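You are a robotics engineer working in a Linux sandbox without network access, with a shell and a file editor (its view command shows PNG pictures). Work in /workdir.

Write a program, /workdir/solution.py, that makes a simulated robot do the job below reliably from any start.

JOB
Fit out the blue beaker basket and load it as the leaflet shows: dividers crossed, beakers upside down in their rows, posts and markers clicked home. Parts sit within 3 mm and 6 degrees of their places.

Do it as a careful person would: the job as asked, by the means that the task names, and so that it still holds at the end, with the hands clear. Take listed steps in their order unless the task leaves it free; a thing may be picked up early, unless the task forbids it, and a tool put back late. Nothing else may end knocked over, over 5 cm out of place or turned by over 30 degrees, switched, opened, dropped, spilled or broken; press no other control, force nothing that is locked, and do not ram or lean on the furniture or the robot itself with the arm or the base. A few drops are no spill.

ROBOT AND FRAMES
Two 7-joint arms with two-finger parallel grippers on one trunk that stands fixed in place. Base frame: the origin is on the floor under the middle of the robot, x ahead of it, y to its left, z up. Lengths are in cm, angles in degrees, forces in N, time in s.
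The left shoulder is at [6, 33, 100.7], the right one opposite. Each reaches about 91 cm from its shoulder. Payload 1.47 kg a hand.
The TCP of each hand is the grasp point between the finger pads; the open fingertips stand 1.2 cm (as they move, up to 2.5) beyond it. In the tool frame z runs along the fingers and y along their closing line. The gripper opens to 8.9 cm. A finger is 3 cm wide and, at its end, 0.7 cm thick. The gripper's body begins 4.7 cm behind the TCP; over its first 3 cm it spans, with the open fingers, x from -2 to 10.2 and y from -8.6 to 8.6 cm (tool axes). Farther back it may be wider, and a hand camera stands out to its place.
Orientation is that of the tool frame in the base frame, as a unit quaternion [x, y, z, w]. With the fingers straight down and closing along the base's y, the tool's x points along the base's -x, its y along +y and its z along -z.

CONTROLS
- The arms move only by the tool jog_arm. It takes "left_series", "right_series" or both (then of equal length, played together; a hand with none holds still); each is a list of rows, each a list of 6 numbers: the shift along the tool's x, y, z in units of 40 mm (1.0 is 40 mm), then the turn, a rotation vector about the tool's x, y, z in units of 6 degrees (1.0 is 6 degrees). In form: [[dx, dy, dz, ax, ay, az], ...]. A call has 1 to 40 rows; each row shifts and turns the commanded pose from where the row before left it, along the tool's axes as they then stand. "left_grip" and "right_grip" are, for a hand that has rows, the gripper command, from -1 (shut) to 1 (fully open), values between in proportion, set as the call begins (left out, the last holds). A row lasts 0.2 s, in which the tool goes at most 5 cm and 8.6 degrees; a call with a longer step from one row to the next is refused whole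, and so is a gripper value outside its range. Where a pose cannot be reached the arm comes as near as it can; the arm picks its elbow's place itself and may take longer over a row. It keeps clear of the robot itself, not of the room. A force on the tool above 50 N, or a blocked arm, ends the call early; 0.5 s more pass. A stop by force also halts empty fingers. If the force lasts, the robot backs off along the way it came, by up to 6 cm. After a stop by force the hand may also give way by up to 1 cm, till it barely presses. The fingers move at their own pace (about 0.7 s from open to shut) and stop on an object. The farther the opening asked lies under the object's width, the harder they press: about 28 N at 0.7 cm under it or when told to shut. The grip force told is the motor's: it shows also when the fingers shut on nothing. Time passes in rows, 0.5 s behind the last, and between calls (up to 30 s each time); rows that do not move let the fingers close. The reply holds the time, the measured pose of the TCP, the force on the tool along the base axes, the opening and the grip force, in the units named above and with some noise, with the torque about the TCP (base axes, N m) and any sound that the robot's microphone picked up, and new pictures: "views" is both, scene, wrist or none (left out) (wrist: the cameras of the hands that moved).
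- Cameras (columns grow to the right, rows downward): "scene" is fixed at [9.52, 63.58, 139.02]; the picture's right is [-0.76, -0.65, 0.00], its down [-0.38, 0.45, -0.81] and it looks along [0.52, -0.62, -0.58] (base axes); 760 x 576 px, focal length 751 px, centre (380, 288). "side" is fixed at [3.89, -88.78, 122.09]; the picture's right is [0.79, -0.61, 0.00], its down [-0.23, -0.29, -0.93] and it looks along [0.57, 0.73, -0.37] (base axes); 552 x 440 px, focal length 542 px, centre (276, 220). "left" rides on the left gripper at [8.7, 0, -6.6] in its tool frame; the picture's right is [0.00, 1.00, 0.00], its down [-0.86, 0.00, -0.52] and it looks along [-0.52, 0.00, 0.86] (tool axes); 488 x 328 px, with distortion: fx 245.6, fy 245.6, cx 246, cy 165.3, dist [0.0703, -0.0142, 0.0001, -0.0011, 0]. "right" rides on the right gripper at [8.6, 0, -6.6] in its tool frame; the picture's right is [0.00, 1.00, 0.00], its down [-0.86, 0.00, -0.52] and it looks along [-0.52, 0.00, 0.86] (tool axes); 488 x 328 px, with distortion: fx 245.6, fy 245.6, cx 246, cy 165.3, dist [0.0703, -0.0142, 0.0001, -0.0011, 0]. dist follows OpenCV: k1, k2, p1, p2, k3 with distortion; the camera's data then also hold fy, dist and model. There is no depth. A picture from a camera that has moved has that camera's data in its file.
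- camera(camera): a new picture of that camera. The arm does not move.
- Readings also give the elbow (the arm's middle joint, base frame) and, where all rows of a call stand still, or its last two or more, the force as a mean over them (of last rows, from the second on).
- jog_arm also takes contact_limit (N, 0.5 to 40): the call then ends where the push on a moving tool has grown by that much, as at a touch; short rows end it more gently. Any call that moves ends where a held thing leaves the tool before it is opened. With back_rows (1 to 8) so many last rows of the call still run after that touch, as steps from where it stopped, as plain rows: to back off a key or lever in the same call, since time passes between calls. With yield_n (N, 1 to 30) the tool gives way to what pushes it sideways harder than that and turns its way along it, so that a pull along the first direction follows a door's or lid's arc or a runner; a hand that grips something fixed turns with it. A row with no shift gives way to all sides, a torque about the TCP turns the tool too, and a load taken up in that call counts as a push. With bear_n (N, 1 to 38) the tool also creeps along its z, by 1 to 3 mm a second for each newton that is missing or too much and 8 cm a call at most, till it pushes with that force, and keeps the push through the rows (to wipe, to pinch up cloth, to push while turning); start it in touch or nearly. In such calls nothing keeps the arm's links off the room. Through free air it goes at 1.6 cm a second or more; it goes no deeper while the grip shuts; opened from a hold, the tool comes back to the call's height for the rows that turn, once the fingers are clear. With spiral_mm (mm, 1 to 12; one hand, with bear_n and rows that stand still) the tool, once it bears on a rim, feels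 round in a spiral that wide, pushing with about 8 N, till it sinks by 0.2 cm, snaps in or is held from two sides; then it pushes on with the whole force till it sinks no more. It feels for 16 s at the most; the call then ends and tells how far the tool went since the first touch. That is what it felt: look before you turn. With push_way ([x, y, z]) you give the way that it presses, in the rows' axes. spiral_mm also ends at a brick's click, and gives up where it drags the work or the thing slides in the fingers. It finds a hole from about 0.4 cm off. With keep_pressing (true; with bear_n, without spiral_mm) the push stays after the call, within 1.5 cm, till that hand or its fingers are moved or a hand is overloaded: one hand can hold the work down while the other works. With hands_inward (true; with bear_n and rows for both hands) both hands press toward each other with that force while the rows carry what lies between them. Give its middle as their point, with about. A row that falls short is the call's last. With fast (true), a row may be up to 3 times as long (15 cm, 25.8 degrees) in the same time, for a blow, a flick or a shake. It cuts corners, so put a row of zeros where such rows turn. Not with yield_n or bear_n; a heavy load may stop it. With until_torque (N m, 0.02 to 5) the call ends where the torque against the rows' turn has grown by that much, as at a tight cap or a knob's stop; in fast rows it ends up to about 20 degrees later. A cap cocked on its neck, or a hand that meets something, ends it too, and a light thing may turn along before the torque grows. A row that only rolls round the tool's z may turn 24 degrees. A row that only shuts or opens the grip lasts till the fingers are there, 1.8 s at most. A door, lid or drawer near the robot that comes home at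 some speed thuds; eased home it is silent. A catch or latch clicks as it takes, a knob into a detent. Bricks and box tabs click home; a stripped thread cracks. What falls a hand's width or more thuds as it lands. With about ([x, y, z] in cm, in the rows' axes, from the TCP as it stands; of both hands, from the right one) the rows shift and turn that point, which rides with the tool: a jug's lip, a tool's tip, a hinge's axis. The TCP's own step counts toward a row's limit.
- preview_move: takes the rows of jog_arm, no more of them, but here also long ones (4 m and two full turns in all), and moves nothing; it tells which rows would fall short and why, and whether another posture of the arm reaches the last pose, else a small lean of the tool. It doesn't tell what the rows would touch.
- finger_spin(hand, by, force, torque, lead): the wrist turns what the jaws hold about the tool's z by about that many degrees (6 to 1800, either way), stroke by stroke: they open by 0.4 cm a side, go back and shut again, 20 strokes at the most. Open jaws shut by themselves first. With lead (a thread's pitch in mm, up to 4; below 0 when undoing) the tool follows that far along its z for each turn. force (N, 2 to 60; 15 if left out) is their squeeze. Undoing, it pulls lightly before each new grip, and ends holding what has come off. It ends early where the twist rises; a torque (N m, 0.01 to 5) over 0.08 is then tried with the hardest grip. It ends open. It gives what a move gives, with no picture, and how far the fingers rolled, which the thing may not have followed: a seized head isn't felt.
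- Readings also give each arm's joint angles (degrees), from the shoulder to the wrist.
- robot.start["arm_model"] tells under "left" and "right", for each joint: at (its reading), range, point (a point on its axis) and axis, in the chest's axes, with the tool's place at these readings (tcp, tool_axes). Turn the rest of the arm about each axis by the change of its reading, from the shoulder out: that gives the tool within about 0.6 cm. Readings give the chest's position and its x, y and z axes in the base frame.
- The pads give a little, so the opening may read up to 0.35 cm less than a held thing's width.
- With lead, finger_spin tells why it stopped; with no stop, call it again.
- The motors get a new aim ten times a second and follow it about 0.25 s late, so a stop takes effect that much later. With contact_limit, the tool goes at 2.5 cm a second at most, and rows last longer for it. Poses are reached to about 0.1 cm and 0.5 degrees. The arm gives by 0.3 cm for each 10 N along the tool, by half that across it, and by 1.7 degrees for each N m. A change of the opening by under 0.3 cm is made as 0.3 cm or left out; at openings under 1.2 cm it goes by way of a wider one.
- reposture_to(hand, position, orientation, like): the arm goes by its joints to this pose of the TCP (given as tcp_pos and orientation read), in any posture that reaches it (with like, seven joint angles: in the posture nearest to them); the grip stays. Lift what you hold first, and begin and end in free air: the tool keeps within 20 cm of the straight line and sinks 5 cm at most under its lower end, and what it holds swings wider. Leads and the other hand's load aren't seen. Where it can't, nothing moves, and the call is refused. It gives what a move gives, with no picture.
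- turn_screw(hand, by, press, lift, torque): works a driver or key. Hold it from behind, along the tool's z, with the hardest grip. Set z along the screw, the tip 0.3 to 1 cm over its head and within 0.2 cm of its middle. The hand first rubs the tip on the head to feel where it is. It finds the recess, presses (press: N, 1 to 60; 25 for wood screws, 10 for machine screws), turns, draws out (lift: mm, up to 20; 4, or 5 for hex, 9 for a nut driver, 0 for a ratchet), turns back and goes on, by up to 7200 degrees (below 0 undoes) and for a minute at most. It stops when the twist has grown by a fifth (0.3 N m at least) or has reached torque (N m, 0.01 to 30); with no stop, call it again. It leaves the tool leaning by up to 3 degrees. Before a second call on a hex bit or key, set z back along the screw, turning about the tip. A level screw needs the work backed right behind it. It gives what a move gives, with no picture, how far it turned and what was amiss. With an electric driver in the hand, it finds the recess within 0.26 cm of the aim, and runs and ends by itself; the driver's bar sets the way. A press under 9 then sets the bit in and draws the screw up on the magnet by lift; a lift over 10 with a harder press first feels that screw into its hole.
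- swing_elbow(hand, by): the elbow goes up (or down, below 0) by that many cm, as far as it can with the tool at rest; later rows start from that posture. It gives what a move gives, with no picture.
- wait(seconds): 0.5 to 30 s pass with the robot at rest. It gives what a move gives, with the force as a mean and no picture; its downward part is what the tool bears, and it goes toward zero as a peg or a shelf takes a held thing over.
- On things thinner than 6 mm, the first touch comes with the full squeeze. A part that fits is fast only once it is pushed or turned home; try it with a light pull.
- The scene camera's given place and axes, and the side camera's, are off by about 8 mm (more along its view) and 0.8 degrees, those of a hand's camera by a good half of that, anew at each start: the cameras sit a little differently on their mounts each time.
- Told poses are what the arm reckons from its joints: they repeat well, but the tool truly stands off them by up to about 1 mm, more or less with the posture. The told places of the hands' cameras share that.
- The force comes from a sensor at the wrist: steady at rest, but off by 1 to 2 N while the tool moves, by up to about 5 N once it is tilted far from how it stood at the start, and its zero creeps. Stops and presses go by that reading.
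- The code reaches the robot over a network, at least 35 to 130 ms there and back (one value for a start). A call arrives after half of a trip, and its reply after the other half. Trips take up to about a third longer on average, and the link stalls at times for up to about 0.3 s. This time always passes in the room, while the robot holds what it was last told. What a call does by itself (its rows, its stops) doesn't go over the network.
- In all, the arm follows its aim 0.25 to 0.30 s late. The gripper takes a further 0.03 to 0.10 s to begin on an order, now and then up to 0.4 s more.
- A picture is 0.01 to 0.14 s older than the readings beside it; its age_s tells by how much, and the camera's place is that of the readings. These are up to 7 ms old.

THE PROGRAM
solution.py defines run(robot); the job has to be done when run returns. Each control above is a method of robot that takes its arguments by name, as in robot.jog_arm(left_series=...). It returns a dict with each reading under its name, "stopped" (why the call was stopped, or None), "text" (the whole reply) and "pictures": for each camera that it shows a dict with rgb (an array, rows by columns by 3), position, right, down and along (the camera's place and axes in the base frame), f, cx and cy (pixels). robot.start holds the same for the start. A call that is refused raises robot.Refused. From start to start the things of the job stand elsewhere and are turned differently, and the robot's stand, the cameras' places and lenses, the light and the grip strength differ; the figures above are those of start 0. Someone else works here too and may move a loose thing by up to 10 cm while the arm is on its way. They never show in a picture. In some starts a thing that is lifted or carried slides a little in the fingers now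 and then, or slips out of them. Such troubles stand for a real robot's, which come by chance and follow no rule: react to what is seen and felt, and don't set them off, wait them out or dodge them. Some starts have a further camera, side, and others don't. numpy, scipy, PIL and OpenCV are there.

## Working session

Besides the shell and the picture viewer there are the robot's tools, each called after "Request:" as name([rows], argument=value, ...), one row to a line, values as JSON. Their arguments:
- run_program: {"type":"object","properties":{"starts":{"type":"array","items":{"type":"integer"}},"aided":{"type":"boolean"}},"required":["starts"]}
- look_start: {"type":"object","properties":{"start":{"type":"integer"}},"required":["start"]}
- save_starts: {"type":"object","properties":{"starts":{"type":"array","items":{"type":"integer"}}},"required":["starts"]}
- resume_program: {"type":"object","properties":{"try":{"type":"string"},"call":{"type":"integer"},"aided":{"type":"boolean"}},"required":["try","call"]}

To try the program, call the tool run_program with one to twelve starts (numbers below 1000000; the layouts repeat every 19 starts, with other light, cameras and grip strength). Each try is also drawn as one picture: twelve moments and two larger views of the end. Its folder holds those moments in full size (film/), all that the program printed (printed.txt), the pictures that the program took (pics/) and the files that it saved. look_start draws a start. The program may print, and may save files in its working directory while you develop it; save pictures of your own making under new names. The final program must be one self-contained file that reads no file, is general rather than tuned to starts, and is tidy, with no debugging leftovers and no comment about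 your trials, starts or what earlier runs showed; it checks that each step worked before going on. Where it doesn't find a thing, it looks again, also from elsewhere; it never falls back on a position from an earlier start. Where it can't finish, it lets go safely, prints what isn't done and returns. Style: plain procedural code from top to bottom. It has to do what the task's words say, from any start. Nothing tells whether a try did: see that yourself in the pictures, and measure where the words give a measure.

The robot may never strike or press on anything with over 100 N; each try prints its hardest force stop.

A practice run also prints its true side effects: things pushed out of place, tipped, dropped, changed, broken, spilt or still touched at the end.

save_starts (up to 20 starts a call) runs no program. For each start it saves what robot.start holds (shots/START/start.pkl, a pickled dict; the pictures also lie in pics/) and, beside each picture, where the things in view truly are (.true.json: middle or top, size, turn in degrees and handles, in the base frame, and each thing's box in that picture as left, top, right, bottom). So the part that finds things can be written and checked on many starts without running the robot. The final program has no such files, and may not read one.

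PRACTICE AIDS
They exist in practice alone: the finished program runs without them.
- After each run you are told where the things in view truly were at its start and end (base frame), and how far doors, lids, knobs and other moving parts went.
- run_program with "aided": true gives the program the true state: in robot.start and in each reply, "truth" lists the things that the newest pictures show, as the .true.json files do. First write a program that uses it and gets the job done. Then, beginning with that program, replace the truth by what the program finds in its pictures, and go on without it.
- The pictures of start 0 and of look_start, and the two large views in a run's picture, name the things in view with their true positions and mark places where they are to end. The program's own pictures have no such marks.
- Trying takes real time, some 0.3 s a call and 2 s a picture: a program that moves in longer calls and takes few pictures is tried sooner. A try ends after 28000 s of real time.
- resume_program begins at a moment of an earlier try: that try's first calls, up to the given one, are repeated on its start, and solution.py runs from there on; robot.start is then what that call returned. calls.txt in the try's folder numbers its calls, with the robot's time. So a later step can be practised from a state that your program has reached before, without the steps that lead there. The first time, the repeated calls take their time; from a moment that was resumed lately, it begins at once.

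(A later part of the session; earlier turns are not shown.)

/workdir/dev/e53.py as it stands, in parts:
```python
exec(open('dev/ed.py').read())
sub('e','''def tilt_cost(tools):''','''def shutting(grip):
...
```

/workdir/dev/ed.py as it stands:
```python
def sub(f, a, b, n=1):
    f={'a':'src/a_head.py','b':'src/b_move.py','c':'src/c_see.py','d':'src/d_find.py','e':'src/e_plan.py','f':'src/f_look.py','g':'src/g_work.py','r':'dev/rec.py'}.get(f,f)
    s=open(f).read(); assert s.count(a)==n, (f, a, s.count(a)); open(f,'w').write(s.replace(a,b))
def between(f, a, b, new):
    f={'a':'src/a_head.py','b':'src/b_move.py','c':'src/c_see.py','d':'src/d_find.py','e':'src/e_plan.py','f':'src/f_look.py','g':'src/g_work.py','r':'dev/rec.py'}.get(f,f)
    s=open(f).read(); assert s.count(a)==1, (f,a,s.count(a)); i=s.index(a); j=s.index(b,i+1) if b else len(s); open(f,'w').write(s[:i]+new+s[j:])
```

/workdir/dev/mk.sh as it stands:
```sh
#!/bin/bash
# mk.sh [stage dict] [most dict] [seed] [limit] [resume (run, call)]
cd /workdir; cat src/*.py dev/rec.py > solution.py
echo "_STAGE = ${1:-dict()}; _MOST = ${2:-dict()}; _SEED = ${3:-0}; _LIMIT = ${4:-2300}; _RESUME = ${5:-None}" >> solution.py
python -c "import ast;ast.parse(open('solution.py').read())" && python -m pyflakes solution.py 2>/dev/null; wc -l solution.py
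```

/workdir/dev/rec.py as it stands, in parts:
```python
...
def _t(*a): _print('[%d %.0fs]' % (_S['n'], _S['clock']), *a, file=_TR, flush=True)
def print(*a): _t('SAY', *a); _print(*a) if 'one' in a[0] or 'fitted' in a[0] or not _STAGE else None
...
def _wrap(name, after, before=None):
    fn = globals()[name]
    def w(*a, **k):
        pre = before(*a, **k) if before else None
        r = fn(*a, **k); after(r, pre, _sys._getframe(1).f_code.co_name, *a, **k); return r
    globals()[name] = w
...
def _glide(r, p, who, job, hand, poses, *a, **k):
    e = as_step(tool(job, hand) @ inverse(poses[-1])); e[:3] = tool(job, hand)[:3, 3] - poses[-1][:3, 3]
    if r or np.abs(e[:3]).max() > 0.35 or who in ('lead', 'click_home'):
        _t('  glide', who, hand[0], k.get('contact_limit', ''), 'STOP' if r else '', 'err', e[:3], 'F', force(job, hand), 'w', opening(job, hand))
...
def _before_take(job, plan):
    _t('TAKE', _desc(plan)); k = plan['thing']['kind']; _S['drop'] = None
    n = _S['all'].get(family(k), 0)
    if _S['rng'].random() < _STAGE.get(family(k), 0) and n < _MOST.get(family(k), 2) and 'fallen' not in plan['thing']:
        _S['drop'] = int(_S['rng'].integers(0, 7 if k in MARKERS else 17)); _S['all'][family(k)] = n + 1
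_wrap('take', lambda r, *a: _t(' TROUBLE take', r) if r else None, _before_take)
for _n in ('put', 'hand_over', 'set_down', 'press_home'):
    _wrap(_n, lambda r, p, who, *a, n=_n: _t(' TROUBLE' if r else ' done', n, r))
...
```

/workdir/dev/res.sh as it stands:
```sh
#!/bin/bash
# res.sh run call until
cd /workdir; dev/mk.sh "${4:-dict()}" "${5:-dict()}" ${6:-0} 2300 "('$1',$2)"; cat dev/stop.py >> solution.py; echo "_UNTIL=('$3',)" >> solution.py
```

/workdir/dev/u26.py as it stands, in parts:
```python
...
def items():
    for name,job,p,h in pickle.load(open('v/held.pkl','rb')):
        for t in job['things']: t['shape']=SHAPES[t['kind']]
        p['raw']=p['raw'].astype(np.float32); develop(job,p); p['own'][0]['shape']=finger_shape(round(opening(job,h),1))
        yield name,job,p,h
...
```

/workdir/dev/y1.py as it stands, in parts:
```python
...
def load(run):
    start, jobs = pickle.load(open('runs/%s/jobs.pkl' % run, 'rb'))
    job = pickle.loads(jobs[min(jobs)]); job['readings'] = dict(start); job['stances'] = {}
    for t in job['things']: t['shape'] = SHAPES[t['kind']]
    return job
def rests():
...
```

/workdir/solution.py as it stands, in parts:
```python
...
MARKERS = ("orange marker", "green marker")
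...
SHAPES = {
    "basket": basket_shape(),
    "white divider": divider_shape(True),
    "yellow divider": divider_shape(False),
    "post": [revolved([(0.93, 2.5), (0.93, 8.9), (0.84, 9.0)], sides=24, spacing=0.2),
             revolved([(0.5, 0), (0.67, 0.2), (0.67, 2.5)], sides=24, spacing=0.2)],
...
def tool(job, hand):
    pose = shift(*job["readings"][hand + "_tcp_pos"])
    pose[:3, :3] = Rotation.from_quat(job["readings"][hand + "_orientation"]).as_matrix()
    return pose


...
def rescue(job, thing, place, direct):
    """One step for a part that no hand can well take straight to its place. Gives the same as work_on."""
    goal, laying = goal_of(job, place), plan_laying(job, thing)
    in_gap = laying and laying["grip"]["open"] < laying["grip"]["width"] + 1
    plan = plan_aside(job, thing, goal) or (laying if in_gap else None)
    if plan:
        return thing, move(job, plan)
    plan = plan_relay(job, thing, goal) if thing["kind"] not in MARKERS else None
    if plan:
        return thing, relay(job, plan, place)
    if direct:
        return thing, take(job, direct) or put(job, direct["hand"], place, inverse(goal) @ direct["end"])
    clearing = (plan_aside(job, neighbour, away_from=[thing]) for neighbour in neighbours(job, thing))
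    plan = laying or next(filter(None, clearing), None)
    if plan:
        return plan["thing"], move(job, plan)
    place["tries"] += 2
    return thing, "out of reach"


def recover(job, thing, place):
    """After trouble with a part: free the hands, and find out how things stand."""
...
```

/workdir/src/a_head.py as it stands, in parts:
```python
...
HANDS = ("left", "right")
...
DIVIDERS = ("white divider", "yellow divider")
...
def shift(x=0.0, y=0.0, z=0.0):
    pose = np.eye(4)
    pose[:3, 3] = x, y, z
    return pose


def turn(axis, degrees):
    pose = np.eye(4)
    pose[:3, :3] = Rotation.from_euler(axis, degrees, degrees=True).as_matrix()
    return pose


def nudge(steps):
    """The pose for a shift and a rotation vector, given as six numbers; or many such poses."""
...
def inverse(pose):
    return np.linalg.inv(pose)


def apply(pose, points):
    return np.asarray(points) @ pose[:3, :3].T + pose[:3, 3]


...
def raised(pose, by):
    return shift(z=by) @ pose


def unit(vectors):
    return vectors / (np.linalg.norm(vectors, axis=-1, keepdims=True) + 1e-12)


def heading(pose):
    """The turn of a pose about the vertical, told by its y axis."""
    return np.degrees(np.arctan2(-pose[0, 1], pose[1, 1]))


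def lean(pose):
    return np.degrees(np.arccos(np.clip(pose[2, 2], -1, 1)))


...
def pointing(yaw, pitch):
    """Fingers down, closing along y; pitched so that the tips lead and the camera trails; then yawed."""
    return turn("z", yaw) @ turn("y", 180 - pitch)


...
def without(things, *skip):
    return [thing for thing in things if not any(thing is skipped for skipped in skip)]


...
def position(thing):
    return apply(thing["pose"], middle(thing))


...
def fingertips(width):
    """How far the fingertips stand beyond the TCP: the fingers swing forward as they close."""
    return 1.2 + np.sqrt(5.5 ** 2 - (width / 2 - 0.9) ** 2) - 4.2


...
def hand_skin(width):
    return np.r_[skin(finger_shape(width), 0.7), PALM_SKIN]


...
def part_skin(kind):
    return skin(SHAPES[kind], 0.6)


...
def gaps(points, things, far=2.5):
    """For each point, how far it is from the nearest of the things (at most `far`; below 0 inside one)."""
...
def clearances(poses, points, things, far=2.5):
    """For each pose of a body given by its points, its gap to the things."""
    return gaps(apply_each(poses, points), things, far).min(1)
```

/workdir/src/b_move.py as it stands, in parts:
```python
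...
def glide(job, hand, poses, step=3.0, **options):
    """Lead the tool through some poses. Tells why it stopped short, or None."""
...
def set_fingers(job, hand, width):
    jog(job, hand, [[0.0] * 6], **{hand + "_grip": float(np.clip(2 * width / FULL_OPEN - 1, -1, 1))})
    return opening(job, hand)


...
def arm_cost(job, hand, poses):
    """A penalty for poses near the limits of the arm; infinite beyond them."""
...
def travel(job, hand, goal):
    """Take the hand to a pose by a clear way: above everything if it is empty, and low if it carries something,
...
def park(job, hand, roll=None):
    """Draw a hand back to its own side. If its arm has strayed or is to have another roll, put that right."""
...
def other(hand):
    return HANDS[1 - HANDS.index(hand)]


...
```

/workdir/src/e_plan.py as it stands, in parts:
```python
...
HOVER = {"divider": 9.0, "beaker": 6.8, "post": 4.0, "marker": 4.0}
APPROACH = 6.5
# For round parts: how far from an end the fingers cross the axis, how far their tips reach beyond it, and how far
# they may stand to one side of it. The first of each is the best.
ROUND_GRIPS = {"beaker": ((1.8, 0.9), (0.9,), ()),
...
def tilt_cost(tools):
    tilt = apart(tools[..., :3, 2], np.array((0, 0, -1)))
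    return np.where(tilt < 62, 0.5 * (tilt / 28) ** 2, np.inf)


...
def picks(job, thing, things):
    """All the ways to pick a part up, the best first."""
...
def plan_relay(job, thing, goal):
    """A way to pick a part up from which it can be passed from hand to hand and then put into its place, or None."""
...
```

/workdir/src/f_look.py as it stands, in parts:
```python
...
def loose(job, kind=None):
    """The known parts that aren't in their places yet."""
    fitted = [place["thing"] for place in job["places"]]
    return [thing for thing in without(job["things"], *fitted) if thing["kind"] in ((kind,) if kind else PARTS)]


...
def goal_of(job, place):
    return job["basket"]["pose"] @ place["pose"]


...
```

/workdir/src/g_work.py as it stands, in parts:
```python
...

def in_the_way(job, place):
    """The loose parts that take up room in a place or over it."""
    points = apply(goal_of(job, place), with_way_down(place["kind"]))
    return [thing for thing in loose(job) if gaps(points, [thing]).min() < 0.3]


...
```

```bash
cd /workdir && cp -r src /tmp/src_slots && cp old/src_final2/*.py src/ && cat dev/off.py | head -8; cat > dev/y2.py <<'EOF'
exec(open('dev/y1.py').read().split("for run in sys.argv")[0])
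for run in sys.argv[2:]:
  for which in (1, 0):
    for name, rel in rests():
      if which == 0 and name.startswith(('flat -', 'lean -1', 'over +1')) or name in ('flat -1.1','flat +1.1','flat -0.4','flat +0.4'): continue
      out = []; t0 = time.time()
      for way in (1, -1):
        job = load(run); rack = [t for t in job['things'] if t['kind'] == 'rack'][0]
        W = sorted(loose(job, 'white divider'), key=lambda t: t['pose'][0, 3])
        thing = W[which]
        thing['pose'] = shift(*thing['pose'][:3, 3]) @ turn('z', heading(rack['pose'])) @ shift(y=way * float(sys.argv[1])) @ rel; thing['fallen'] = True
        place = job['places'][0]
        plan = plan_relay(job, thing, goal_of(job, place)); n = len(picks(job, thing, job['things']))
        out.append('%d picks ' % n + ('relay %s w%.1f x%.1f tilt %d c%.1f' % (plan['hand'], plan['grip']['width'], plan['grip']['pose'][0,3], 180 - lean(plan['start'] @ plan['grip']['pose']), plan['cost']) if plan else 'none'))
      print(run[-3:], 'inner' if which else 'outer', name, out, '%.0fs' % (time.time() - t0), flush=True)
EOF
(timeout 560 python dev/y2.py 4.0 034_start153 > /tmp/y40.txt 2>&1 &) ; timeout 560 python dev/y2.py 5.5 034_start153; sleep 20; echo; cat /tmp/y40.txt
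```

```text
import sys,glob,pickle,time,os
os.chdir('/workdir')
for f in sorted(x[:-3] for x in os.listdir('src') if x.endswith('.py')): exec(compile(open(f'src/{f}.py').read(),f'src/{f}.py','exec'))
np.set_printoptions(suppress=True,linewidth=200,precision=2)
RUNS=sorted(glob.glob('runs/00[56]_*'))
def load(d):
    s,l=pickle.load(open(d+'/log.pkl','rb'))
    job={'readings':dict(s),'things':[],'held':{h:None for h in HANDS},'balance':{},'heard':'','start':s}
153 inner flat -0.8 ['44 picks relay right w5.4 x-10.0 tilt 0 c2.4', '28 picks relay right w5.4 x-10.0 tilt 0 c2.4'] 4s
153 inner flat +0.0 ['46 picks relay right w5.4 x-10.0 tilt 0 c2.4', '28 picks relay right w5.4 x-10.0 tilt 0 c2.4'] 4s
153 inner flat +0.8 ['44 picks relay right w5.4 x-10.0 tilt 0 c2.4', '22 picks relay right w5.4 x-10.0 tilt 0 c2.4'] 4s
153 inner lean -1 foot 0.7 ['48 picks relay left w0.3 x10.0 tilt 53 c5.9', '34 picks relay right w0.3 x-10.0 tilt 53 c5.9'] 3s
153 inner lean -1 foot 2.0 ['81 picks relay right w0.3 x-10.0 tilt 47 c5.4', '45 picks relay right w0.3 x-10.0 tilt 47 c5.4'] 5s
153 inner over -1 ['12 picks relay left w5.4 x10.0 tilt 36 c4.9', '7 picks relay right w5.4 x-10.0 tilt 36 c4.9'] 4s
153 inner lean +1 foot 0.7 ['40 picks relay left w0.3 x-10.2 tilt 43 c9.5', '0 picks none'] 2s
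153 inner lean +1 foot 2.0 ['49 picks relay left w0.3 x10.0 tilt 47 c5.7', '17 picks relay right w0.3 x-9.2 tilt 23 c11.5'] 6s
153 inner over +1 ['22 picks relay right w5.4 x-10.0 tilt 36 c4.9', '15 picks relay right w0.3 x-9.8 tilt 55 c13.3'] 6s
153 outer flat +0.0 ['67 picks relay right w5.4 x-10.0 tilt 0 c2.4', '31 picks relay right w5.4 x-10.0 tilt 0 c2.4'] 4s
153 outer flat +0.8 ['56 picks relay right w5.4 x-10.0 tilt 0 c2.4', '32 picks relay right w5.4 x-10.0 tilt 0 c2.4'] 4s
153 outer over -1 ['136 picks relay left w5.4 x10.0 tilt 36 c3.2', '52 picks relay right w5.4 x-7.0 tilt 36 c4.7'] 6s
153 outer lean +1 foot 0.7 ['44 picks relay left w0.3 x-10.2 tilt 43 c8.9', '26 picks relay right w0.3 x-10.0 tilt 53 c6.6'] 4s
153 outer lean +1 foot 2.0 ['65 picks relay left w0.3 x-10.0 tilt 47 c5.5', '45 picks relay right w0.3 x-10.0 tilt 47 c5.4'] 5s

153 inner flat -0.8 ['38 picks relay right w5.4 x-10.0 tilt 0 c3.1', '22 picks relay right w5.4 x-10.0 tilt 0 c3.1'] 4s
153 inner flat +0.0 ['36 picks relay right w5.4 x-10.0 tilt 0 c3.1', '20 picks relay right w5.4 x-10.0 tilt 0 c3.1'] 4s
153 inner flat +0.8 ['38 picks relay right w5.4 x-10.0 tilt 0 c3.1', '18 picks relay right w5.4 x-10.0 tilt 0 c3.1'] 4s
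153 inner lean -1 foot 0.7 ['8 picks relay left w0.3 x11.8 tilt 53 c7.1', '4 picks relay right w0.3 x-11.8 tilt 53 c7.1'] 3s
153 inner lean -1 foot 2.0 ['12 picks relay left w0.3 x11.8 tilt 47 c6.5', '9 picks relay right w0.3 x-11.8 tilt 47 c6.5'] 4s
153 inner over -1 ['12 picks relay right w5.2 x-10.0 tilt 16 c5.3', '4 picks relay right w5.2 x-10.0 tilt 16 c5.3'] 3s
153 inner lean +1 foot 0.7 ['0 picks none', '0 picks none'] 2s
153 inner lean +1 foot 2.0 ['4 picks relay left w0.3 x11.8 tilt 47 c6.8', '0 picks none'] 3s
153 inner over +1 ['19 picks relay right w5.4 x-10.0 tilt 36 c4.9', '10 picks relay right w0.3 x-10.2 tilt 59 c13.7'] 5s
153 outer flat +0.0 ['51 picks relay right w5.4 x-10.0 tilt 0 c3.1', '26 picks relay right w5.4 x-10.0 tilt 0 c3.1'] 3s
153 outer flat +0.8 ['46 picks relay left w5.4 x10.0 tilt 0 c3.1', '24 picks relay right w5.4 x-10.0 tilt 0 c3.1'] 3s
153 outer over -1 ['121 picks relay left w5.4 x10.0 tilt 36 c3.5', '57 picks relay right w5.4 x-7.0 tilt 36 c4.9'] 5s
153 outer lean +1 foot 0.7 ['4 picks relay left w0.3 x-10.2 tilt 43 c9.4', '4 picks relay right w0.3 x-11.8 tilt 53 c7.9'] 3s
153 outer lean +1 foot 2.0 ['10 picks relay left w0.3 x-11.8 tilt 47 c6.7', '8 picks relay right w0.3 x11.8 tilt 47 c6.5'] 4s
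```

```bash
cd /workdir && python - <<'EOF'
exec(open('dev/ed.py').read())
sub('e', '''APPROACH = 6.5
''', '''APPROACH = 6.5
SHOVE = 5.5
''')
s = open('src/e_plan.py').read()
s += '''

def strokes(job, hand, divider, way):
    """Strokes of the shut fingers that push a divider along by one end: the tool's poses on each, and their costs."""
    along = way * unit(divider["pose"][:3, 0] * (1, 1, 0))
    yaw, points = np.degrees(np.arctan2(along[1], along[0])), hand_skin(0)
    touches = apply(divider["pose"], [(-12.03 * way, 0, height) for height in np.arange(0.5, 5, 0.3)])
    choices = list(itertools.product(touches, (1.2, 0.7), (yaw, yaw + 180), (0, -15, 15, -30, 30)))
    tools = np.array([shift(*touch) @ shift(z=-depth) @ pointing(facing, pitch) @ shift(z=-fingertips(0))
                      for touch, depth, facing, pitch in choices])
    paths = nudge(np.outer(np.linspace(-3.2, SHOVE - 1.5, 6), np.r_[along, 0, 0, 0])) @ tools[:, None]
    costs = np.array([1.2 - depth for _, depth, _, _ in choices]) + tilt_cost(tools)
    costs += np.max([arm_cost(job, hand, raised(paths[:, k], rise)) for k in (0, -1) for rise in (0, APPROACH)], 0)
    room = np.where(np.isfinite(costs), 9.0, 0)
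    checks = [(paths[:, k], without(job["things"], divider)) for k in range(5, 0, -1)]
    checks += [(raised(paths[:, 0], rise), job["things"]) for rise in (0, 3, APPROACH)]
    for poses, things in checks:
        left = room > 0.2
        if left.any():
            room[left] = np.minimum(room[left], clearances(poses[left], points, things, 1.3))
    return paths, costs + np.where(room > 0.2, 4 * np.maximum(1.3 - room, 0) ** 2, np.inf)


def plan_shove(job, divider):
    """A way to push a divider lengthwise out from between other things, so that its end can be gripped, or None."""
    best, others = {"cost": np.inf}, without(job["things"], divider)
    points = apply(divider["pose"], part_skin(divider["kind"]))
    for way in (-1, 1):
        step = SHOVE * way * unit(divider["pose"][:3, 0] * (1, 1, 0))
        moved = {**divider, "pose": shift(*step) @ divider["pose"]}
        blocked = any(gaps(points + step, [near]).min() < min(gaps(points, [near]).min() - 0.4, 0.3) for near in others)
        on_top = gaps(position(moved)[None] + step, [job["table"]], 9.0)[0] < position(moved)[2] - job["level"] + 0.1
        for pick, hand in itertools.product(picks(job, moved, others)[:1] if on_top and not blocked else (), HANDS):
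            paths, costs = strokes(job, hand, divider, way)
            if pick["cost"] + costs.min() < best["cost"]:
                best = {"cost": pick["cost"] + costs.min(), "hand": hand, "path": paths[costs.argmin()]}
    return best if np.isfinite(best["cost"]) else None
'''
open('src/e_plan.py', 'w').write(s)
sub('g', '''def in_the_way(job, place):''', '''def shove(job, plan):
    """Push a part along with the shut fingers, and lift them away. Tells how it went."""
    hand, start, end = plan["hand"], plan["path"][0], plan["path"][-1]
    park(job, other(hand))
    set_fingers(job, hand, 0)
    trouble = travel(job, hand, raised(start, APPROACH))
    if trouble:
        return trouble
    if not glide(job, hand, [start], 0.4, contact_limit=4):
        glide(job, hand, [end], 0.3, contact_limit=6)
    glide(job, hand, [start, raised(start, APPROACH)], 0.8)
    return "pushed along to free its end"


def in_the_way(job, place):''')
sub('g', '''    clearing = (plan_aside''', '''    plan = plan_shove(job, thing) if thing["kind"] in DIVIDERS else None
    if plan:
        return thing, shove(job, plan)
    clearing = (plan_aside''')
EOF
cat > dev/y3.py <<'EOF'
exec(open('dev/y1.py').read().split("for run in sys.argv")[0])
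for run in sys.argv[1:]:
  for which in (1, 0):
    for name, rel in rests():
        if which == 0 and name.startswith(('flat -', 'lean -1', 'over +1')) or name in ('flat -1.1','flat +1.1','flat -0.4','flat +0.4'): continue
        t0 = time.time()
        job = load(run); rack = [t for t in job['things'] if t['kind'] == 'rack'][0]
        W = sorted(loose(job, 'white divider'), key=lambda t: t['pose'][0, 3])
        thing = W[which]
        thing['pose'] = shift(*thing['pose'][:3, 3]) @ turn('z', heading(rack['pose'])) @ rel; thing['fallen'] = True
        p = plan_shove(job, thing); t1 = time.time() - t0
        if not p: print(run[-3:], which, name, 'NONE', flush=True); continue
        tips = apply(inverse(rack['pose']), [apply(q, (0, 0, fingertips(0))) for q in p['path'][[0, -1]]])
        room = clearances(p['path'], hand_skin(0), without(job['things'], thing)).min()
        thing['pose'] = shift(*SHOVE * unit(p['path'][-1, :3, 3] - p['path'][0, :3, 3])) @ thing['pose']
        r = plan_relay(job, thing, goal_of(job, job['places'][0]))
        print(run[-3:], which, name, p['hand'], 'c%.1f' % p['cost'], 'tilt %d' % (180 - lean(p['path'][0])), tips[0].round(1), 'room %.2f' % room, r and 'relay %.1f' % r['cost'], '%.0fs' % t1, flush=True)
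EOF
(timeout 560 python dev/y3.py 034_start158 034_start156 > /tmp/y40.txt 2>&1 &) ; timeout 560 python dev/y3.py 034_start153 034_start155; sleep 15; echo; cat /tmp/y40.txt
```

```text
153 1 flat -0.8 right c7.2 tilt 0 [ 0.4 15.2  1.4] room 0.26 relay 2.4 3s
153 1 flat +0.0 right c6.8 tilt 0 [  3.6 -15.2   1.4] room 0.30 relay 2.4 2s
153 1 flat +0.8 right c6.8 tilt 0 [  3.6 -15.2   1.4] room 0.30 relay 2.4 2s
153 1 lean -1 foot 0.7 right c9.5 tilt 0 [ -0.5 -15.2   2. ] room 0.29 relay 5.9 2s
153 1 lean -1 foot 2.0 NONE
153 1 over -1 NONE
153 1 lean +1 foot 0.7 right c10.3 tilt 0 [  4.5 -15.2   2. ] room 0.25 relay 9.5 2s
153 1 lean +1 foot 2.0 NONE
153 1 over +1 NONE
153 0 flat +0.0 right c4.1 tilt 0 [-8.1 15.2  0.8] room 0.64 relay 2.4 2s
153 0 flat +0.8 right c7.5 tilt 0 [ -4.5 -15.2   1.3] room 0.22 relay 2.4 2s
153 0 over -1 right c6.3 tilt 0 [ -8.8 -15.2  -0.2] room 0.49 relay 3.2 3s
153 0 lean +1 foot 0.7 right c9.7 tilt 0 [-3.6 15.2  1.9] room 0.33 relay 6.6 2s
153 0 lean +1 foot 2.0 NONE
155 1 flat -0.8 right c7.5 tilt 15 [ 0.4 15.2  1.4] room 0.24 relay 2.4 1s
155 1 flat +0.0 left c7.3 tilt 0 [ 3.6 15.2  1.4] room 0.24 relay 2.4 1s
155 1 flat +0.8 left c7.3 tilt 0 [ 3.6 15.2  1.4] room 0.24 relay 2.4 1s
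155 1 lean -1 foot 0.7 NONE
155 1 lean -1 foot 2.0 NONE
155 1 over -1 left c9.8 tilt 0 [ 2.4 15.2  2.2] room 0.22 relay 5.0 1s
155 1 lean +1 foot 0.7 right c9.9 tilt 0 [  4.4 -15.2   2. ] room 0.31 relay 11.2 2s
155 1 lean +1 foot 2.0 NONE
155 1 over +1 left c9.9 tilt 0 [ 1.6 15.2  2.2] room 0.22 relay 5.0 1s
155 0 flat +0.0 left c5.0 tilt 0 [-7.9 15.2  0.7] room 0.49 relay 2.4 2s
155 0 flat +0.8 right c7.4 tilt 0 [-4.3 15.2  1.2] room 0.24 relay 2.4 4s
155 0 over -1 left c7.2 tilt 0 [-8.7 15.2 -0.3] room 0.41 relay 5.1 3s
155 0 lean +1 foot 0.7 NONE
155 0 lean +1 foot 2.0 NONE

158 1 flat -0.8 right c7.0 tilt 0 [  0.4 -15.2   1.4] room 0.28 relay 2.4 3s
158 1 flat +0.0 right c6.4 tilt 0 [  0.3 -15.2   1.4] room 0.36 relay 2.4 2s
158 1 flat +0.8 right c7.0 tilt 0 [ 3.6 15.3  1.4] room 0.28 relay 2.4 2s
158 1 lean -1 foot 0.7 right c10.2 tilt 0 [ -0.5 -15.2   2. ] room 0.27 relay 9.1 3s
158 1 lean -1 foot 2.0 NONE
158 1 over -1 NONE
158 1 lean +1 foot 0.7 right c10.7 tilt 0 [  4.3 -15.2   1.7] room 0.25 relay 9.5 2s
158 1 lean +1 foot 2.0 NONE
158 1 over +1 NONE
158 0 flat +0.0 right c4.3 tilt 0 [ -8.  -15.3   0.9] room 0.60 relay 2.4 2s
158 0 flat +0.8 right c7.1 tilt 0 [-4.4 15.2  1.4] room 0.27 relay 2.4 2s
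158 0 over -1 right c6.4 tilt 0 [ -8.  -15.3   0.4] room 0.52 relay 4.7 3s
158 0 lean +1 foot 0.7 right c9.6 tilt 0 [-3.5 15.2  2. ] room 0.29 relay 6.0 2s
158 0 lean +1 foot 2.0 NONE
156 1 flat -0.8 right c5.5 tilt 0 [  4.1 -15.3   1.4] room 0.51 relay 2.6 3s
156 1 flat +0.0 right c5.5 tilt 0 [  4.  -15.3   1.4] room 0.48 relay 2.4 3s
156 1 flat +0.8 right c5.3 tilt 0 [  4.  -15.3   1.4] room 0.48 relay 2.1 3s
156 1 lean -1 foot 0.7 left c6.6 tilt 0 [ 0.1 15.2  3. ] room 0.91 relay 6.5 3s
156 1 lean -1 foot 2.0 left c6.4 tilt 0 [ 0.1 15.2  3. ] room 0.86 relay 6.1 4s
156 1 over -1 left c9.1 tilt 0 [ 3.7 15.2  2.2] room 0.30 relay 5.4 2s
156 1 lean +1 foot 0.7 right c7.7 tilt 0 [  6.4 -15.3   3. ] room 0.93 relay 9.1 3s
156 1 lean +1 foot 2.0 right c6.2 tilt 15 [  6.7 -15.3   3.3] room 0.79 relay 6.1 3s
156 1 over +1 right c7.7 tilt 0 [  4.1 -15.3   1.3] room 0.45 relay 5.0 3s
156 0 flat +0.0 left c1.4 tilt 0 [-9.7 15.4  0.8] room 1.42 relay 2.0 6s
```

```bash
cd /workdir && python - <<'EOF'
exec(open('dev/ed.py').read())
between('e', 'def strokes(', 'def plan_shove(', '''def strokes(job, hand, divider, way):
    """Strokes of the shut fingers that push a divider along by one end: the tool's poses on each, and their costs."""
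    along = way * unit(divider["pose"][:3, 0] * (1, 1, 0))
    yaw, points = np.degrees(np.arctan2(along[1], along[0])), hand_skin(0)
    touches = [shift(*apply(divider["pose"], (-12.03 * way, 0, height))) for height in np.arange(0.5, 5, 0.3)]
    hands = [turn("z", yaw) @ turn("x", roll) @ shift(z=-0.9) @ pointing(facing, pitch) @ shift(z=-fingertips(0))
             for roll, facing, pitch in itertools.product((0, -10, 10, -20, 20), (0, 180), (0, -20, 20))]
    tools = (np.array(touches)[:, None] @ hands).reshape(-1, 4, 4)
    paths = nudge(np.outer(np.linspace(-3.2, SHOVE - 1.5, 6), np.r_[along, 0, 0, 0])) @ tools[:, None]
    ends = [paths[:, -1], paths[:, 0], raised(paths[:, 0], APPROACH)]
    costs = tilt_cost(tools) + np.max([arm_cost(job, hand, poses) for poses in ends], 0)
    room, others = np.where(np.isfinite(costs), 9.0, 0), without(job["things"], divider)
    checks = [(paths[:, -1], points[::9], others)] + [(paths[:, k], points, others) for k in range(5, 0, -1)]
    checks += [(raised(paths[:, 0], rise), points, job["things"]) for rise in (0, 3, APPROACH)]
    for poses, some, things in checks:
        left = room > 0.15
        if left.any():
            room[left] = np.minimum(room[left], clearances(poses[left], some, things, 1.0))
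    return paths, costs + np.where(room > 0.15, 6 * (1 - room) ** 2, np.inf)


''')
EOF
(timeout 560 python dev/y3.py 034_start158 > /tmp/y40.txt 2>&1 &) ; timeout 560 python dev/y3.py 034_start153; sleep 15; echo; cat /tmp/y40.txt; grep -n "upright\|fallen\|FORGET" runs/034_start156/trace.txt | head -12 | cut -c1-220
```

```text
153 1 flat -0.8 right c4.3 tilt 9 [-0.  15.2  1.2] room 0.43 relay 2.4 4s
153 1 flat +0.0 right c3.7 tilt 9 [-0.1 15.2  1.2] room 0.53 relay 2.4 2s
153 1 flat +0.8 right c4.1 tilt 9 [  4.1 -15.2   1.2] room 0.47 relay 2.4 2s
153 1 lean -1 foot 0.7 right c6.6 tilt 9 [ -0.1 -15.2   1. ] room 0.48 relay 5.9 2s
153 1 lean -1 foot 2.0 NONE
153 1 over -1 right c8.5 tilt 9 [ 0.1 15.2  0.4] room 0.21 relay 4.9 2s
153 1 lean +1 foot 0.7 right c7.1 tilt 9 [  4.2 -15.2   1. ] room 0.47 relay 9.5 2s
153 1 lean +1 foot 2.0 NONE
153 1 over +1 right c8.2 tilt 9 [  4.  -15.2   0.4] room 0.25 relay 4.9 2s
153 0 flat +0.0 right c3.0 tilt 0 [-8.1 15.2  1.1] room 0.68 relay 2.4 2s
153 0 flat +0.8 right c4.3 tilt 9 [-3.7 15.2  1.1] room 0.44 relay 2.4 2s
153 0 over -1 right c5.1 tilt 9 [ -7.7 -15.2   0.3] room 0.44 relay 3.2 3s
153 0 lean +1 foot 0.7 right c7.0 tilt 9 [-3.8 15.2  1.2] room 0.50 relay 6.6 2s
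153 0 lean +1 foot 2.0 NONE

158 1 flat -0.8 right c4.2 tilt 9 [ -0.1 -15.2   1.2] room 0.46 relay 2.4 4s
158 1 flat +0.0 right c3.7 tilt 9 [ -0.2 -15.2   1.2] room 0.53 relay 2.4 2s
158 1 flat +0.8 right c4.2 tilt 9 [  4.1 -15.2   1.2] room 0.45 relay 2.4 2s
158 1 lean -1 foot 0.7 right c7.1 tilt 9 [ -0.1 -15.2   1. ] room 0.48 relay 9.1 2s
158 1 lean -1 foot 2.0 NONE
158 1 over -1 right c8.5 tilt 9 [  0.1 -15.2   0.4] room 0.23 relay 5.1 2s
158 1 lean +1 foot 0.7 right c8.0 tilt 9 [  4.3 -15.2   1.3] room 0.40 relay 9.5 2s
158 1 lean +1 foot 2.0 NONE
158 1 over +1 right c8.5 tilt 9 [  3.9 -15.2   0.4] room 0.23 relay 5.2 2s
158 0 flat +0.0 right c3.2 tilt 0 [ -8.  -15.3   1.2] room 0.63 relay 2.4 2s
158 0 flat +0.8 right c4.3 tilt 9 [ -4.  -15.3   1.2] room 0.44 relay 2.4 2s
158 0 over -1 right c5.7 tilt 9 [ -7.6 -15.3   0.4] room 0.40 relay 4.7 3s
158 0 lean +1 foot 0.7 left c6.7 tilt 9 [-3.9 15.2  1. ] room 0.48 relay 6.0 2s
158 0 lean +1 foot 2.0 NONE
156 0 lean +1 foot 2.0 left c1.6 tilt 0 [-6.4 15.4  2.9] room 0.81 relay 6.5 6s
4:[43 72s] upright red beaker 3 [47.4 42.3 74.4] [66.5 26.1 74.5] [57.  34.2 74.4]
5:[43 72s] upright white beaker 3 [56.6 42.7 74.4] [48.2 25.3 74.5] [65.8 43.1 74.3]
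6:[43 72s] upright steel beaker 3 [57.4 25.7 74.5] [47.8 33.8 74.4] [66.3 34.6 74.3]
7:[43 72s] upright post 4 [37.7 31.9 74.6] [37.6 36.  74.6] [37.6 40.3 74.5] [37.6 44.5 74.6]
8:[43 72s] upright yellow divider 2 [ 47.2 -26.8  74.7] [ 39.2 -27.   74.7]
9:[43 72s] upright white divider 2 [ 43.1 -26.9  74.7] [ 30.3 -24.5  74.5]
10:[43 72s] upright orange marker 1 [33.3 18.6 74.1]
11:[43 72s] upright green marker 1 [33.4 12.9 74.2]
23:[55 118s]  FORGET recover white divider [ 29.9 -24.5  77.2]
39:[87 177s] upright white divider 1 [ 35.2 -27.   74.6]
290:[427 672s]  FORGET recover post [42.2 35.9 90.1]
309:[454 728s] upright post 1
```

```bash
cd /workdir && python - <<'EOF'
exec(open('dev/ed.py').read())
sub('e', 'turn("z", yaw) @ turn("x", roll) @ shift(z=-0.9) @ pointing', 'shift(z=-0.9) @ turn("z", yaw) @ turn("x", roll) @ pointing')
sub('r', "_S['drop'] = int(_S['rng'].integers(0, 7 if k in MARKERS else 17))", "_S['drop'] = int(_S['rng'].integers(0, _STAGE.get('rows', 7 if k in MARKERS else 17)))")
sub('r', "for _n in ('put', 'hand_over', 'set_down', 'press_home'):", """_wrap('plan_shove', lambda r, p, who, job, thing: _t(' SHOVE', r and (r['hand'], round(r['cost'], 1), r['path'][0][:3, 3], r['path'][-1][:3, 3], round(180 - lean(r['path'][0])))))
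for _n in ('put', 'hand_over', 'set_down', 'press_home', 'shove'):""")
sub('r', "who in ('lead', 'click_home')", "who in ('lead', 'click_home', 'shove')")
EOF
(timeout 560 python dev/y3.py 034_start158 > /tmp/y41.txt 2>&1 &) ; timeout 560 python dev/y3.py 034_start153; sleep 10; echo; cat /tmp/y41.txt; dev/mk.sh; cat dev/stop.py >> solution.py; echo "_UNTIL=('beaker',)" >> solution.py; tail -8 solution.py
```

```text
153 1 flat -0.8 right c3.9 tilt 9 [ -0.2 -15.2   1.2] room 0.51 relay 2.4 2s
153 1 flat +0.0 right c3.8 tilt 9 [  4.2 -15.2   1.2] room 0.52 relay 2.4 2s
153 1 flat +0.8 right c3.8 tilt 9 [  4.2 -15.2   1.2] room 0.52 relay 2.4 2s
153 1 lean -1 foot 0.7 right c6.4 tilt 9 [ -0.1 -15.2   1.3] room 0.52 relay 5.9 2s
153 1 lean -1 foot 2.0 right c7.8 tilt 20 [ -0.5 -15.2   0.7] room 0.28 relay 5.4 4s
153 1 over -1 right c8.7 tilt 9 [-0.  15.2  0.2] room 0.20 relay 4.9 2s
153 1 lean +1 foot 0.7 right c6.6 tilt 9 [  4.2 -15.2   1.3] room 0.56 relay 9.5 2s
153 1 lean +1 foot 2.0 right c8.4 tilt 20 [  4.6 -15.2   0.7] room 0.24 relay 5.7 3s
153 1 over +1 right c8.7 tilt 9 [  4.  -15.2   0.2] room 0.20 relay 4.9 2s
153 0 flat +0.0 left c2.6 tilt 9 [-8.1 15.2  1.1] room 0.82 relay 2.4 2s
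153 0 flat +0.8 right c3.9 tilt 9 [ -3.9 -15.2   1.1] room 0.50 relay 2.4 2s
153 0 over -1 right c5.0 tilt 20 [ -8.1 -15.2   0.1] room 0.49 relay 3.2 3s
153 0 lean +1 foot 0.7 right c6.9 tilt 9 [-3.8 15.2  1.5] room 0.51 relay 6.6 2s
153 0 lean +1 foot 2.0 left c7.5 tilt 20 [-3.5 15.2  0.7] room 0.32 relay 5.4 3s

158 1 flat -0.8 right c3.6 tilt 9 [ -0.2 -15.2   1.2] room 0.56 relay 2.4 3s
158 1 flat +0.0 right c3.6 tilt 9 [ 4.2 15.3  1.2] room 0.56 relay 2.4 2s
158 1 flat +0.8 right c3.6 tilt 9 [ 4.2 15.3  1.2] room 0.56 relay 2.4 2s
158 1 lean -1 foot 0.7 right c6.7 tilt 9 [ -0.1 -15.2   1.3] room 0.54 relay 9.1 2s
158 1 lean -1 foot 2.0 right c8.0 tilt 20 [-0.5 15.3  0.7] room 0.26 relay 5.4 3s
158 1 over -1 right c9.0 tilt 9 [ -0.  -15.2   0.2] room 0.18 relay 5.1 2s
158 1 lean +1 foot 0.7 right c7.6 tilt 20 [  4.3 -15.2   1.5] room 0.48 relay 9.5 2s
158 1 lean +1 foot 2.0 right c8.0 tilt 20 [ 5.  15.3  2.1] room 0.33 relay 6.4 3s
158 1 over +1 right c9.9 tilt 9 [ 4.  15.3  0.2] room 0.18 relay 6.9 2s
158 0 flat +0.0 left c2.7 tilt 9 [-8.  15.2  1.2] room 0.78 relay 2.4 2s
158 0 flat +0.8 left c3.7 tilt 9 [-3.8 15.2  1.2] room 0.55 relay 2.4 2s
158 0 over -1 right c5.1 tilt 9 [ -7.8 -15.3   0.4] room 0.49 relay 4.7 3s
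158 0 lean +1 foot 0.7 left c6.4 tilt 9 [-3.9 15.2  1.3] room 0.53 relay 6.0 2s
158 0 lean +1 foot 2.0 left c7.6 tilt 20 [-3.  15.2  2.2] room 0.30 relay 5.4 3s
2365 solution.py
        _pickle.dump((rec.start, _JOBS), open('jobs.pkl', 'wb'))
_STAGE = dict(); _MOST = dict(); _SEED = 0; _LIMIT = 2300; _RESUME = None

_plain_work = work_on
def work_on(job, place):
    if family(place['kind']) in _UNTIL: raise TimeoutError
    return _plain_work(job, place)
_UNTIL=('beaker',)
```

Request:
run_program(starts=[170], aided=true)

```text
start 170: the program ran to its end; ended at 261 s after 153 calls; force stops 0; side effects: none; picture: runs/036_start170/film.png
truly, at the start (base frame, cm): beaker basket middle [40.8, -4.2, 76.2], turned -90.0 degrees; yellow divider middle [40.8, -39.5, 77.3], turned -84.0 degrees; white divider middle [36.8, -39.9, 77.3], turned -84.0 degrees; yellow divider middle [32.8, -40.3, 77.3], turned -84.0 degrees; white divider middle [28.8, -40.7, 77.3], turned -84.0 degrees; red beaker middle [49.5, 24.4, 79.2], turned 90.0 degrees; red beaker middle [40.3, 32.9, 79.2], turned 90.0 degrees; red beaker middle [58.7, 15.9, 79.2], turned 90.0 degrees; white beaker middle [40.3, 15.9, 78.7], turned 90.0 degrees; white beaker middle [58.7, 32.9, 78.7], turned 90.0 degrees; white beaker middle [49.5, 32.9, 78.7], turned 90.0 degrees; steel beaker middle [58.7, 24.4, 78.2], turned 90.0 degrees; steel beaker middle [49.5, 15.9, 78.2], turned 90.0 degrees; steel beaker middle [40.3, 24.4, 78.2], turned 90.0 degrees; stacking post middle [27.7, 34.5, 79.1], turned 90.0 degrees; stacking post middle [27.7, 30.3, 79.1], turned 90.0 degrees
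truly, at the end (base frame, cm): beaker basket middle [40.8, -4.2, 76.2], turned -90.0 degrees; yellow divider middle [41.2, -8.1, 77.2], turned 0.0 degrees; white divider middle [45.2, -4.2, 77.2], turned -90.0 degrees; yellow divider middle [41.2, -0.2, 77.2], turned 0.0 degrees; white divider middle [37.2, -4.2, 77.2], turned -90.0 degrees; red beaker middle [49.5, 24.4, 79.2], turned 90.0 degrees; red beaker middle [40.3, 32.9, 79.2], turned 90.0 degrees; red beaker middle [58.7, 15.9, 79.2], turned 90.0 degrees; white beaker middle [40.3, 15.9, 78.7], turned 90.0 degrees; white beaker middle [58.7, 32.9, 78.7], turned 90.0 degrees; white beaker middle [49.5, 32.9, 78.7], turned 90.0 degrees; steel beaker middle [58.7, 24.4, 78.2], turned 90.0 degrees; steel beaker middle [49.5, 15.9, 78.2], turned 90.0 degrees; steel beaker middle [40.3, 24.4, 78.2], turned 90.0 degrees; stacking post middle [27.7, 34.5, 79.1], turned 90.0 degrees; stacking post middle [27.7, 30.3, 79.1], turned 90.0 degrees
halted
cpu 43 real 319 pics 23
```

```bash
cd /workdir && cat > dev/graft.py <<'EOF'

def survey(job):
    job.update(_pickle.loads(_S['old'][1][min(_S['old'][1])]))
    for t in job['things']: t['shape'] = SHAPES[t['kind']]
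    job['readings'].update({k: v for k, v in job['robot']._r.start.items() if k != 'pictures'})
    job['aim'] = {hand: tool(job, hand) for hand in HANDS}
    recover(job, max(loose(job, 'white divider'), key=lambda t: t['pose'][0, 3]), job['places'][0])
    return True
EOF
dev/res.sh 036_start170 43 beaker; cat dev/graft.py >> solution.py
```

```text
2365 solution.py
```

Request:
resume_program(try="035_start170", call=64, aided=true)

```text
start 170: the program ran to its end; ended at 1034 s after 413 calls; force stops 0; side effects: none; picture: runs/037_start170/film.png
truly, at the start (base frame, cm): beaker basket middle [40.8, -4.2, 76.2], turned -90.0 degrees; yellow divider middle [40.8, -39.5, 77.3], turned -84.0 degrees; white divider middle [36.8, -39.9, 77.3], turned -84.0 degrees; yellow divider middle [32.8, -40.3, 77.3], turned -84.0 degrees; white divider middle [28.8, -40.7, 77.3], turned -84.0 degrees; red beaker middle [49.5, 24.4, 79.2], turned 90.0 degrees; red beaker middle [40.3, 32.9, 79.2], turned 90.0 degrees; red beaker middle [58.7, 15.9, 79.2], turned 90.0 degrees; white beaker middle [40.3, 15.9, 78.7], turned 90.0 degrees; white beaker middle [58.7, 32.9, 78.7], turned 90.0 degrees; white beaker middle [49.5, 32.9, 78.7], turned 90.0 degrees; steel beaker middle [58.7, 24.4, 78.2], turned 90.0 degrees; steel beaker middle [49.5, 15.9, 78.2], turned 90.0 degrees; steel beaker middle [40.3, 24.4, 78.2], turned 90.0 degrees; stacking post middle [27.7, 34.5, 79.1], turned 90.0 degrees; stacking post middle [27.7, 30.3, 79.1], turned 90.0 degrees
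truly, at the end (base frame, cm): beaker basket middle [40.9, -4.2, 76.2], turned -90.0 degrees; yellow divider middle [41.2, -8.2, 77.2], turned -1.0 degrees; white divider middle [37.2, -4.2, 77.2], turned -90.0 degrees; yellow divider middle [41.2, -0.2, 77.2], turned -1.0 degrees; white divider middle [45.2, -4.3, 77.2], turned -90.0 degrees; red beaker middle [49.5, 24.4, 79.2], turned 90.0 degrees; red beaker middle [40.3, 32.9, 79.2], turned 90.0 degrees; red beaker middle [58.7, 15.9, 79.2], turned 90.0 degrees; white beaker middle [40.3, 15.9, 78.7], turned 90.0 degrees; white beaker middle [58.7, 32.9, 78.7], turned 90.0 degrees; white beaker middle [49.5, 32.9, 78.7], turned 90.0 degrees; steel beaker middle [58.7, 24.4, 78.2], turned 90.0 degrees; steel beaker middle [49.5, 15.9, 78.2], turned 90.0 degrees; steel beaker middle [40.3, 24.4, 78.2], turned 90.0 degrees; stacking post middle [27.7, 34.5, 79.1], turned 90.0 degrees; stacking post middle [27.7, 30.3, 79.1], turned 90.0 degrees
white divider: pushed along to free its end
white divider: the fingers met something
white divider: the fingers met something
white divider: the fingers met something
white divider: the fingers met something
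halted
cpu 163 real 970 pics 80
```

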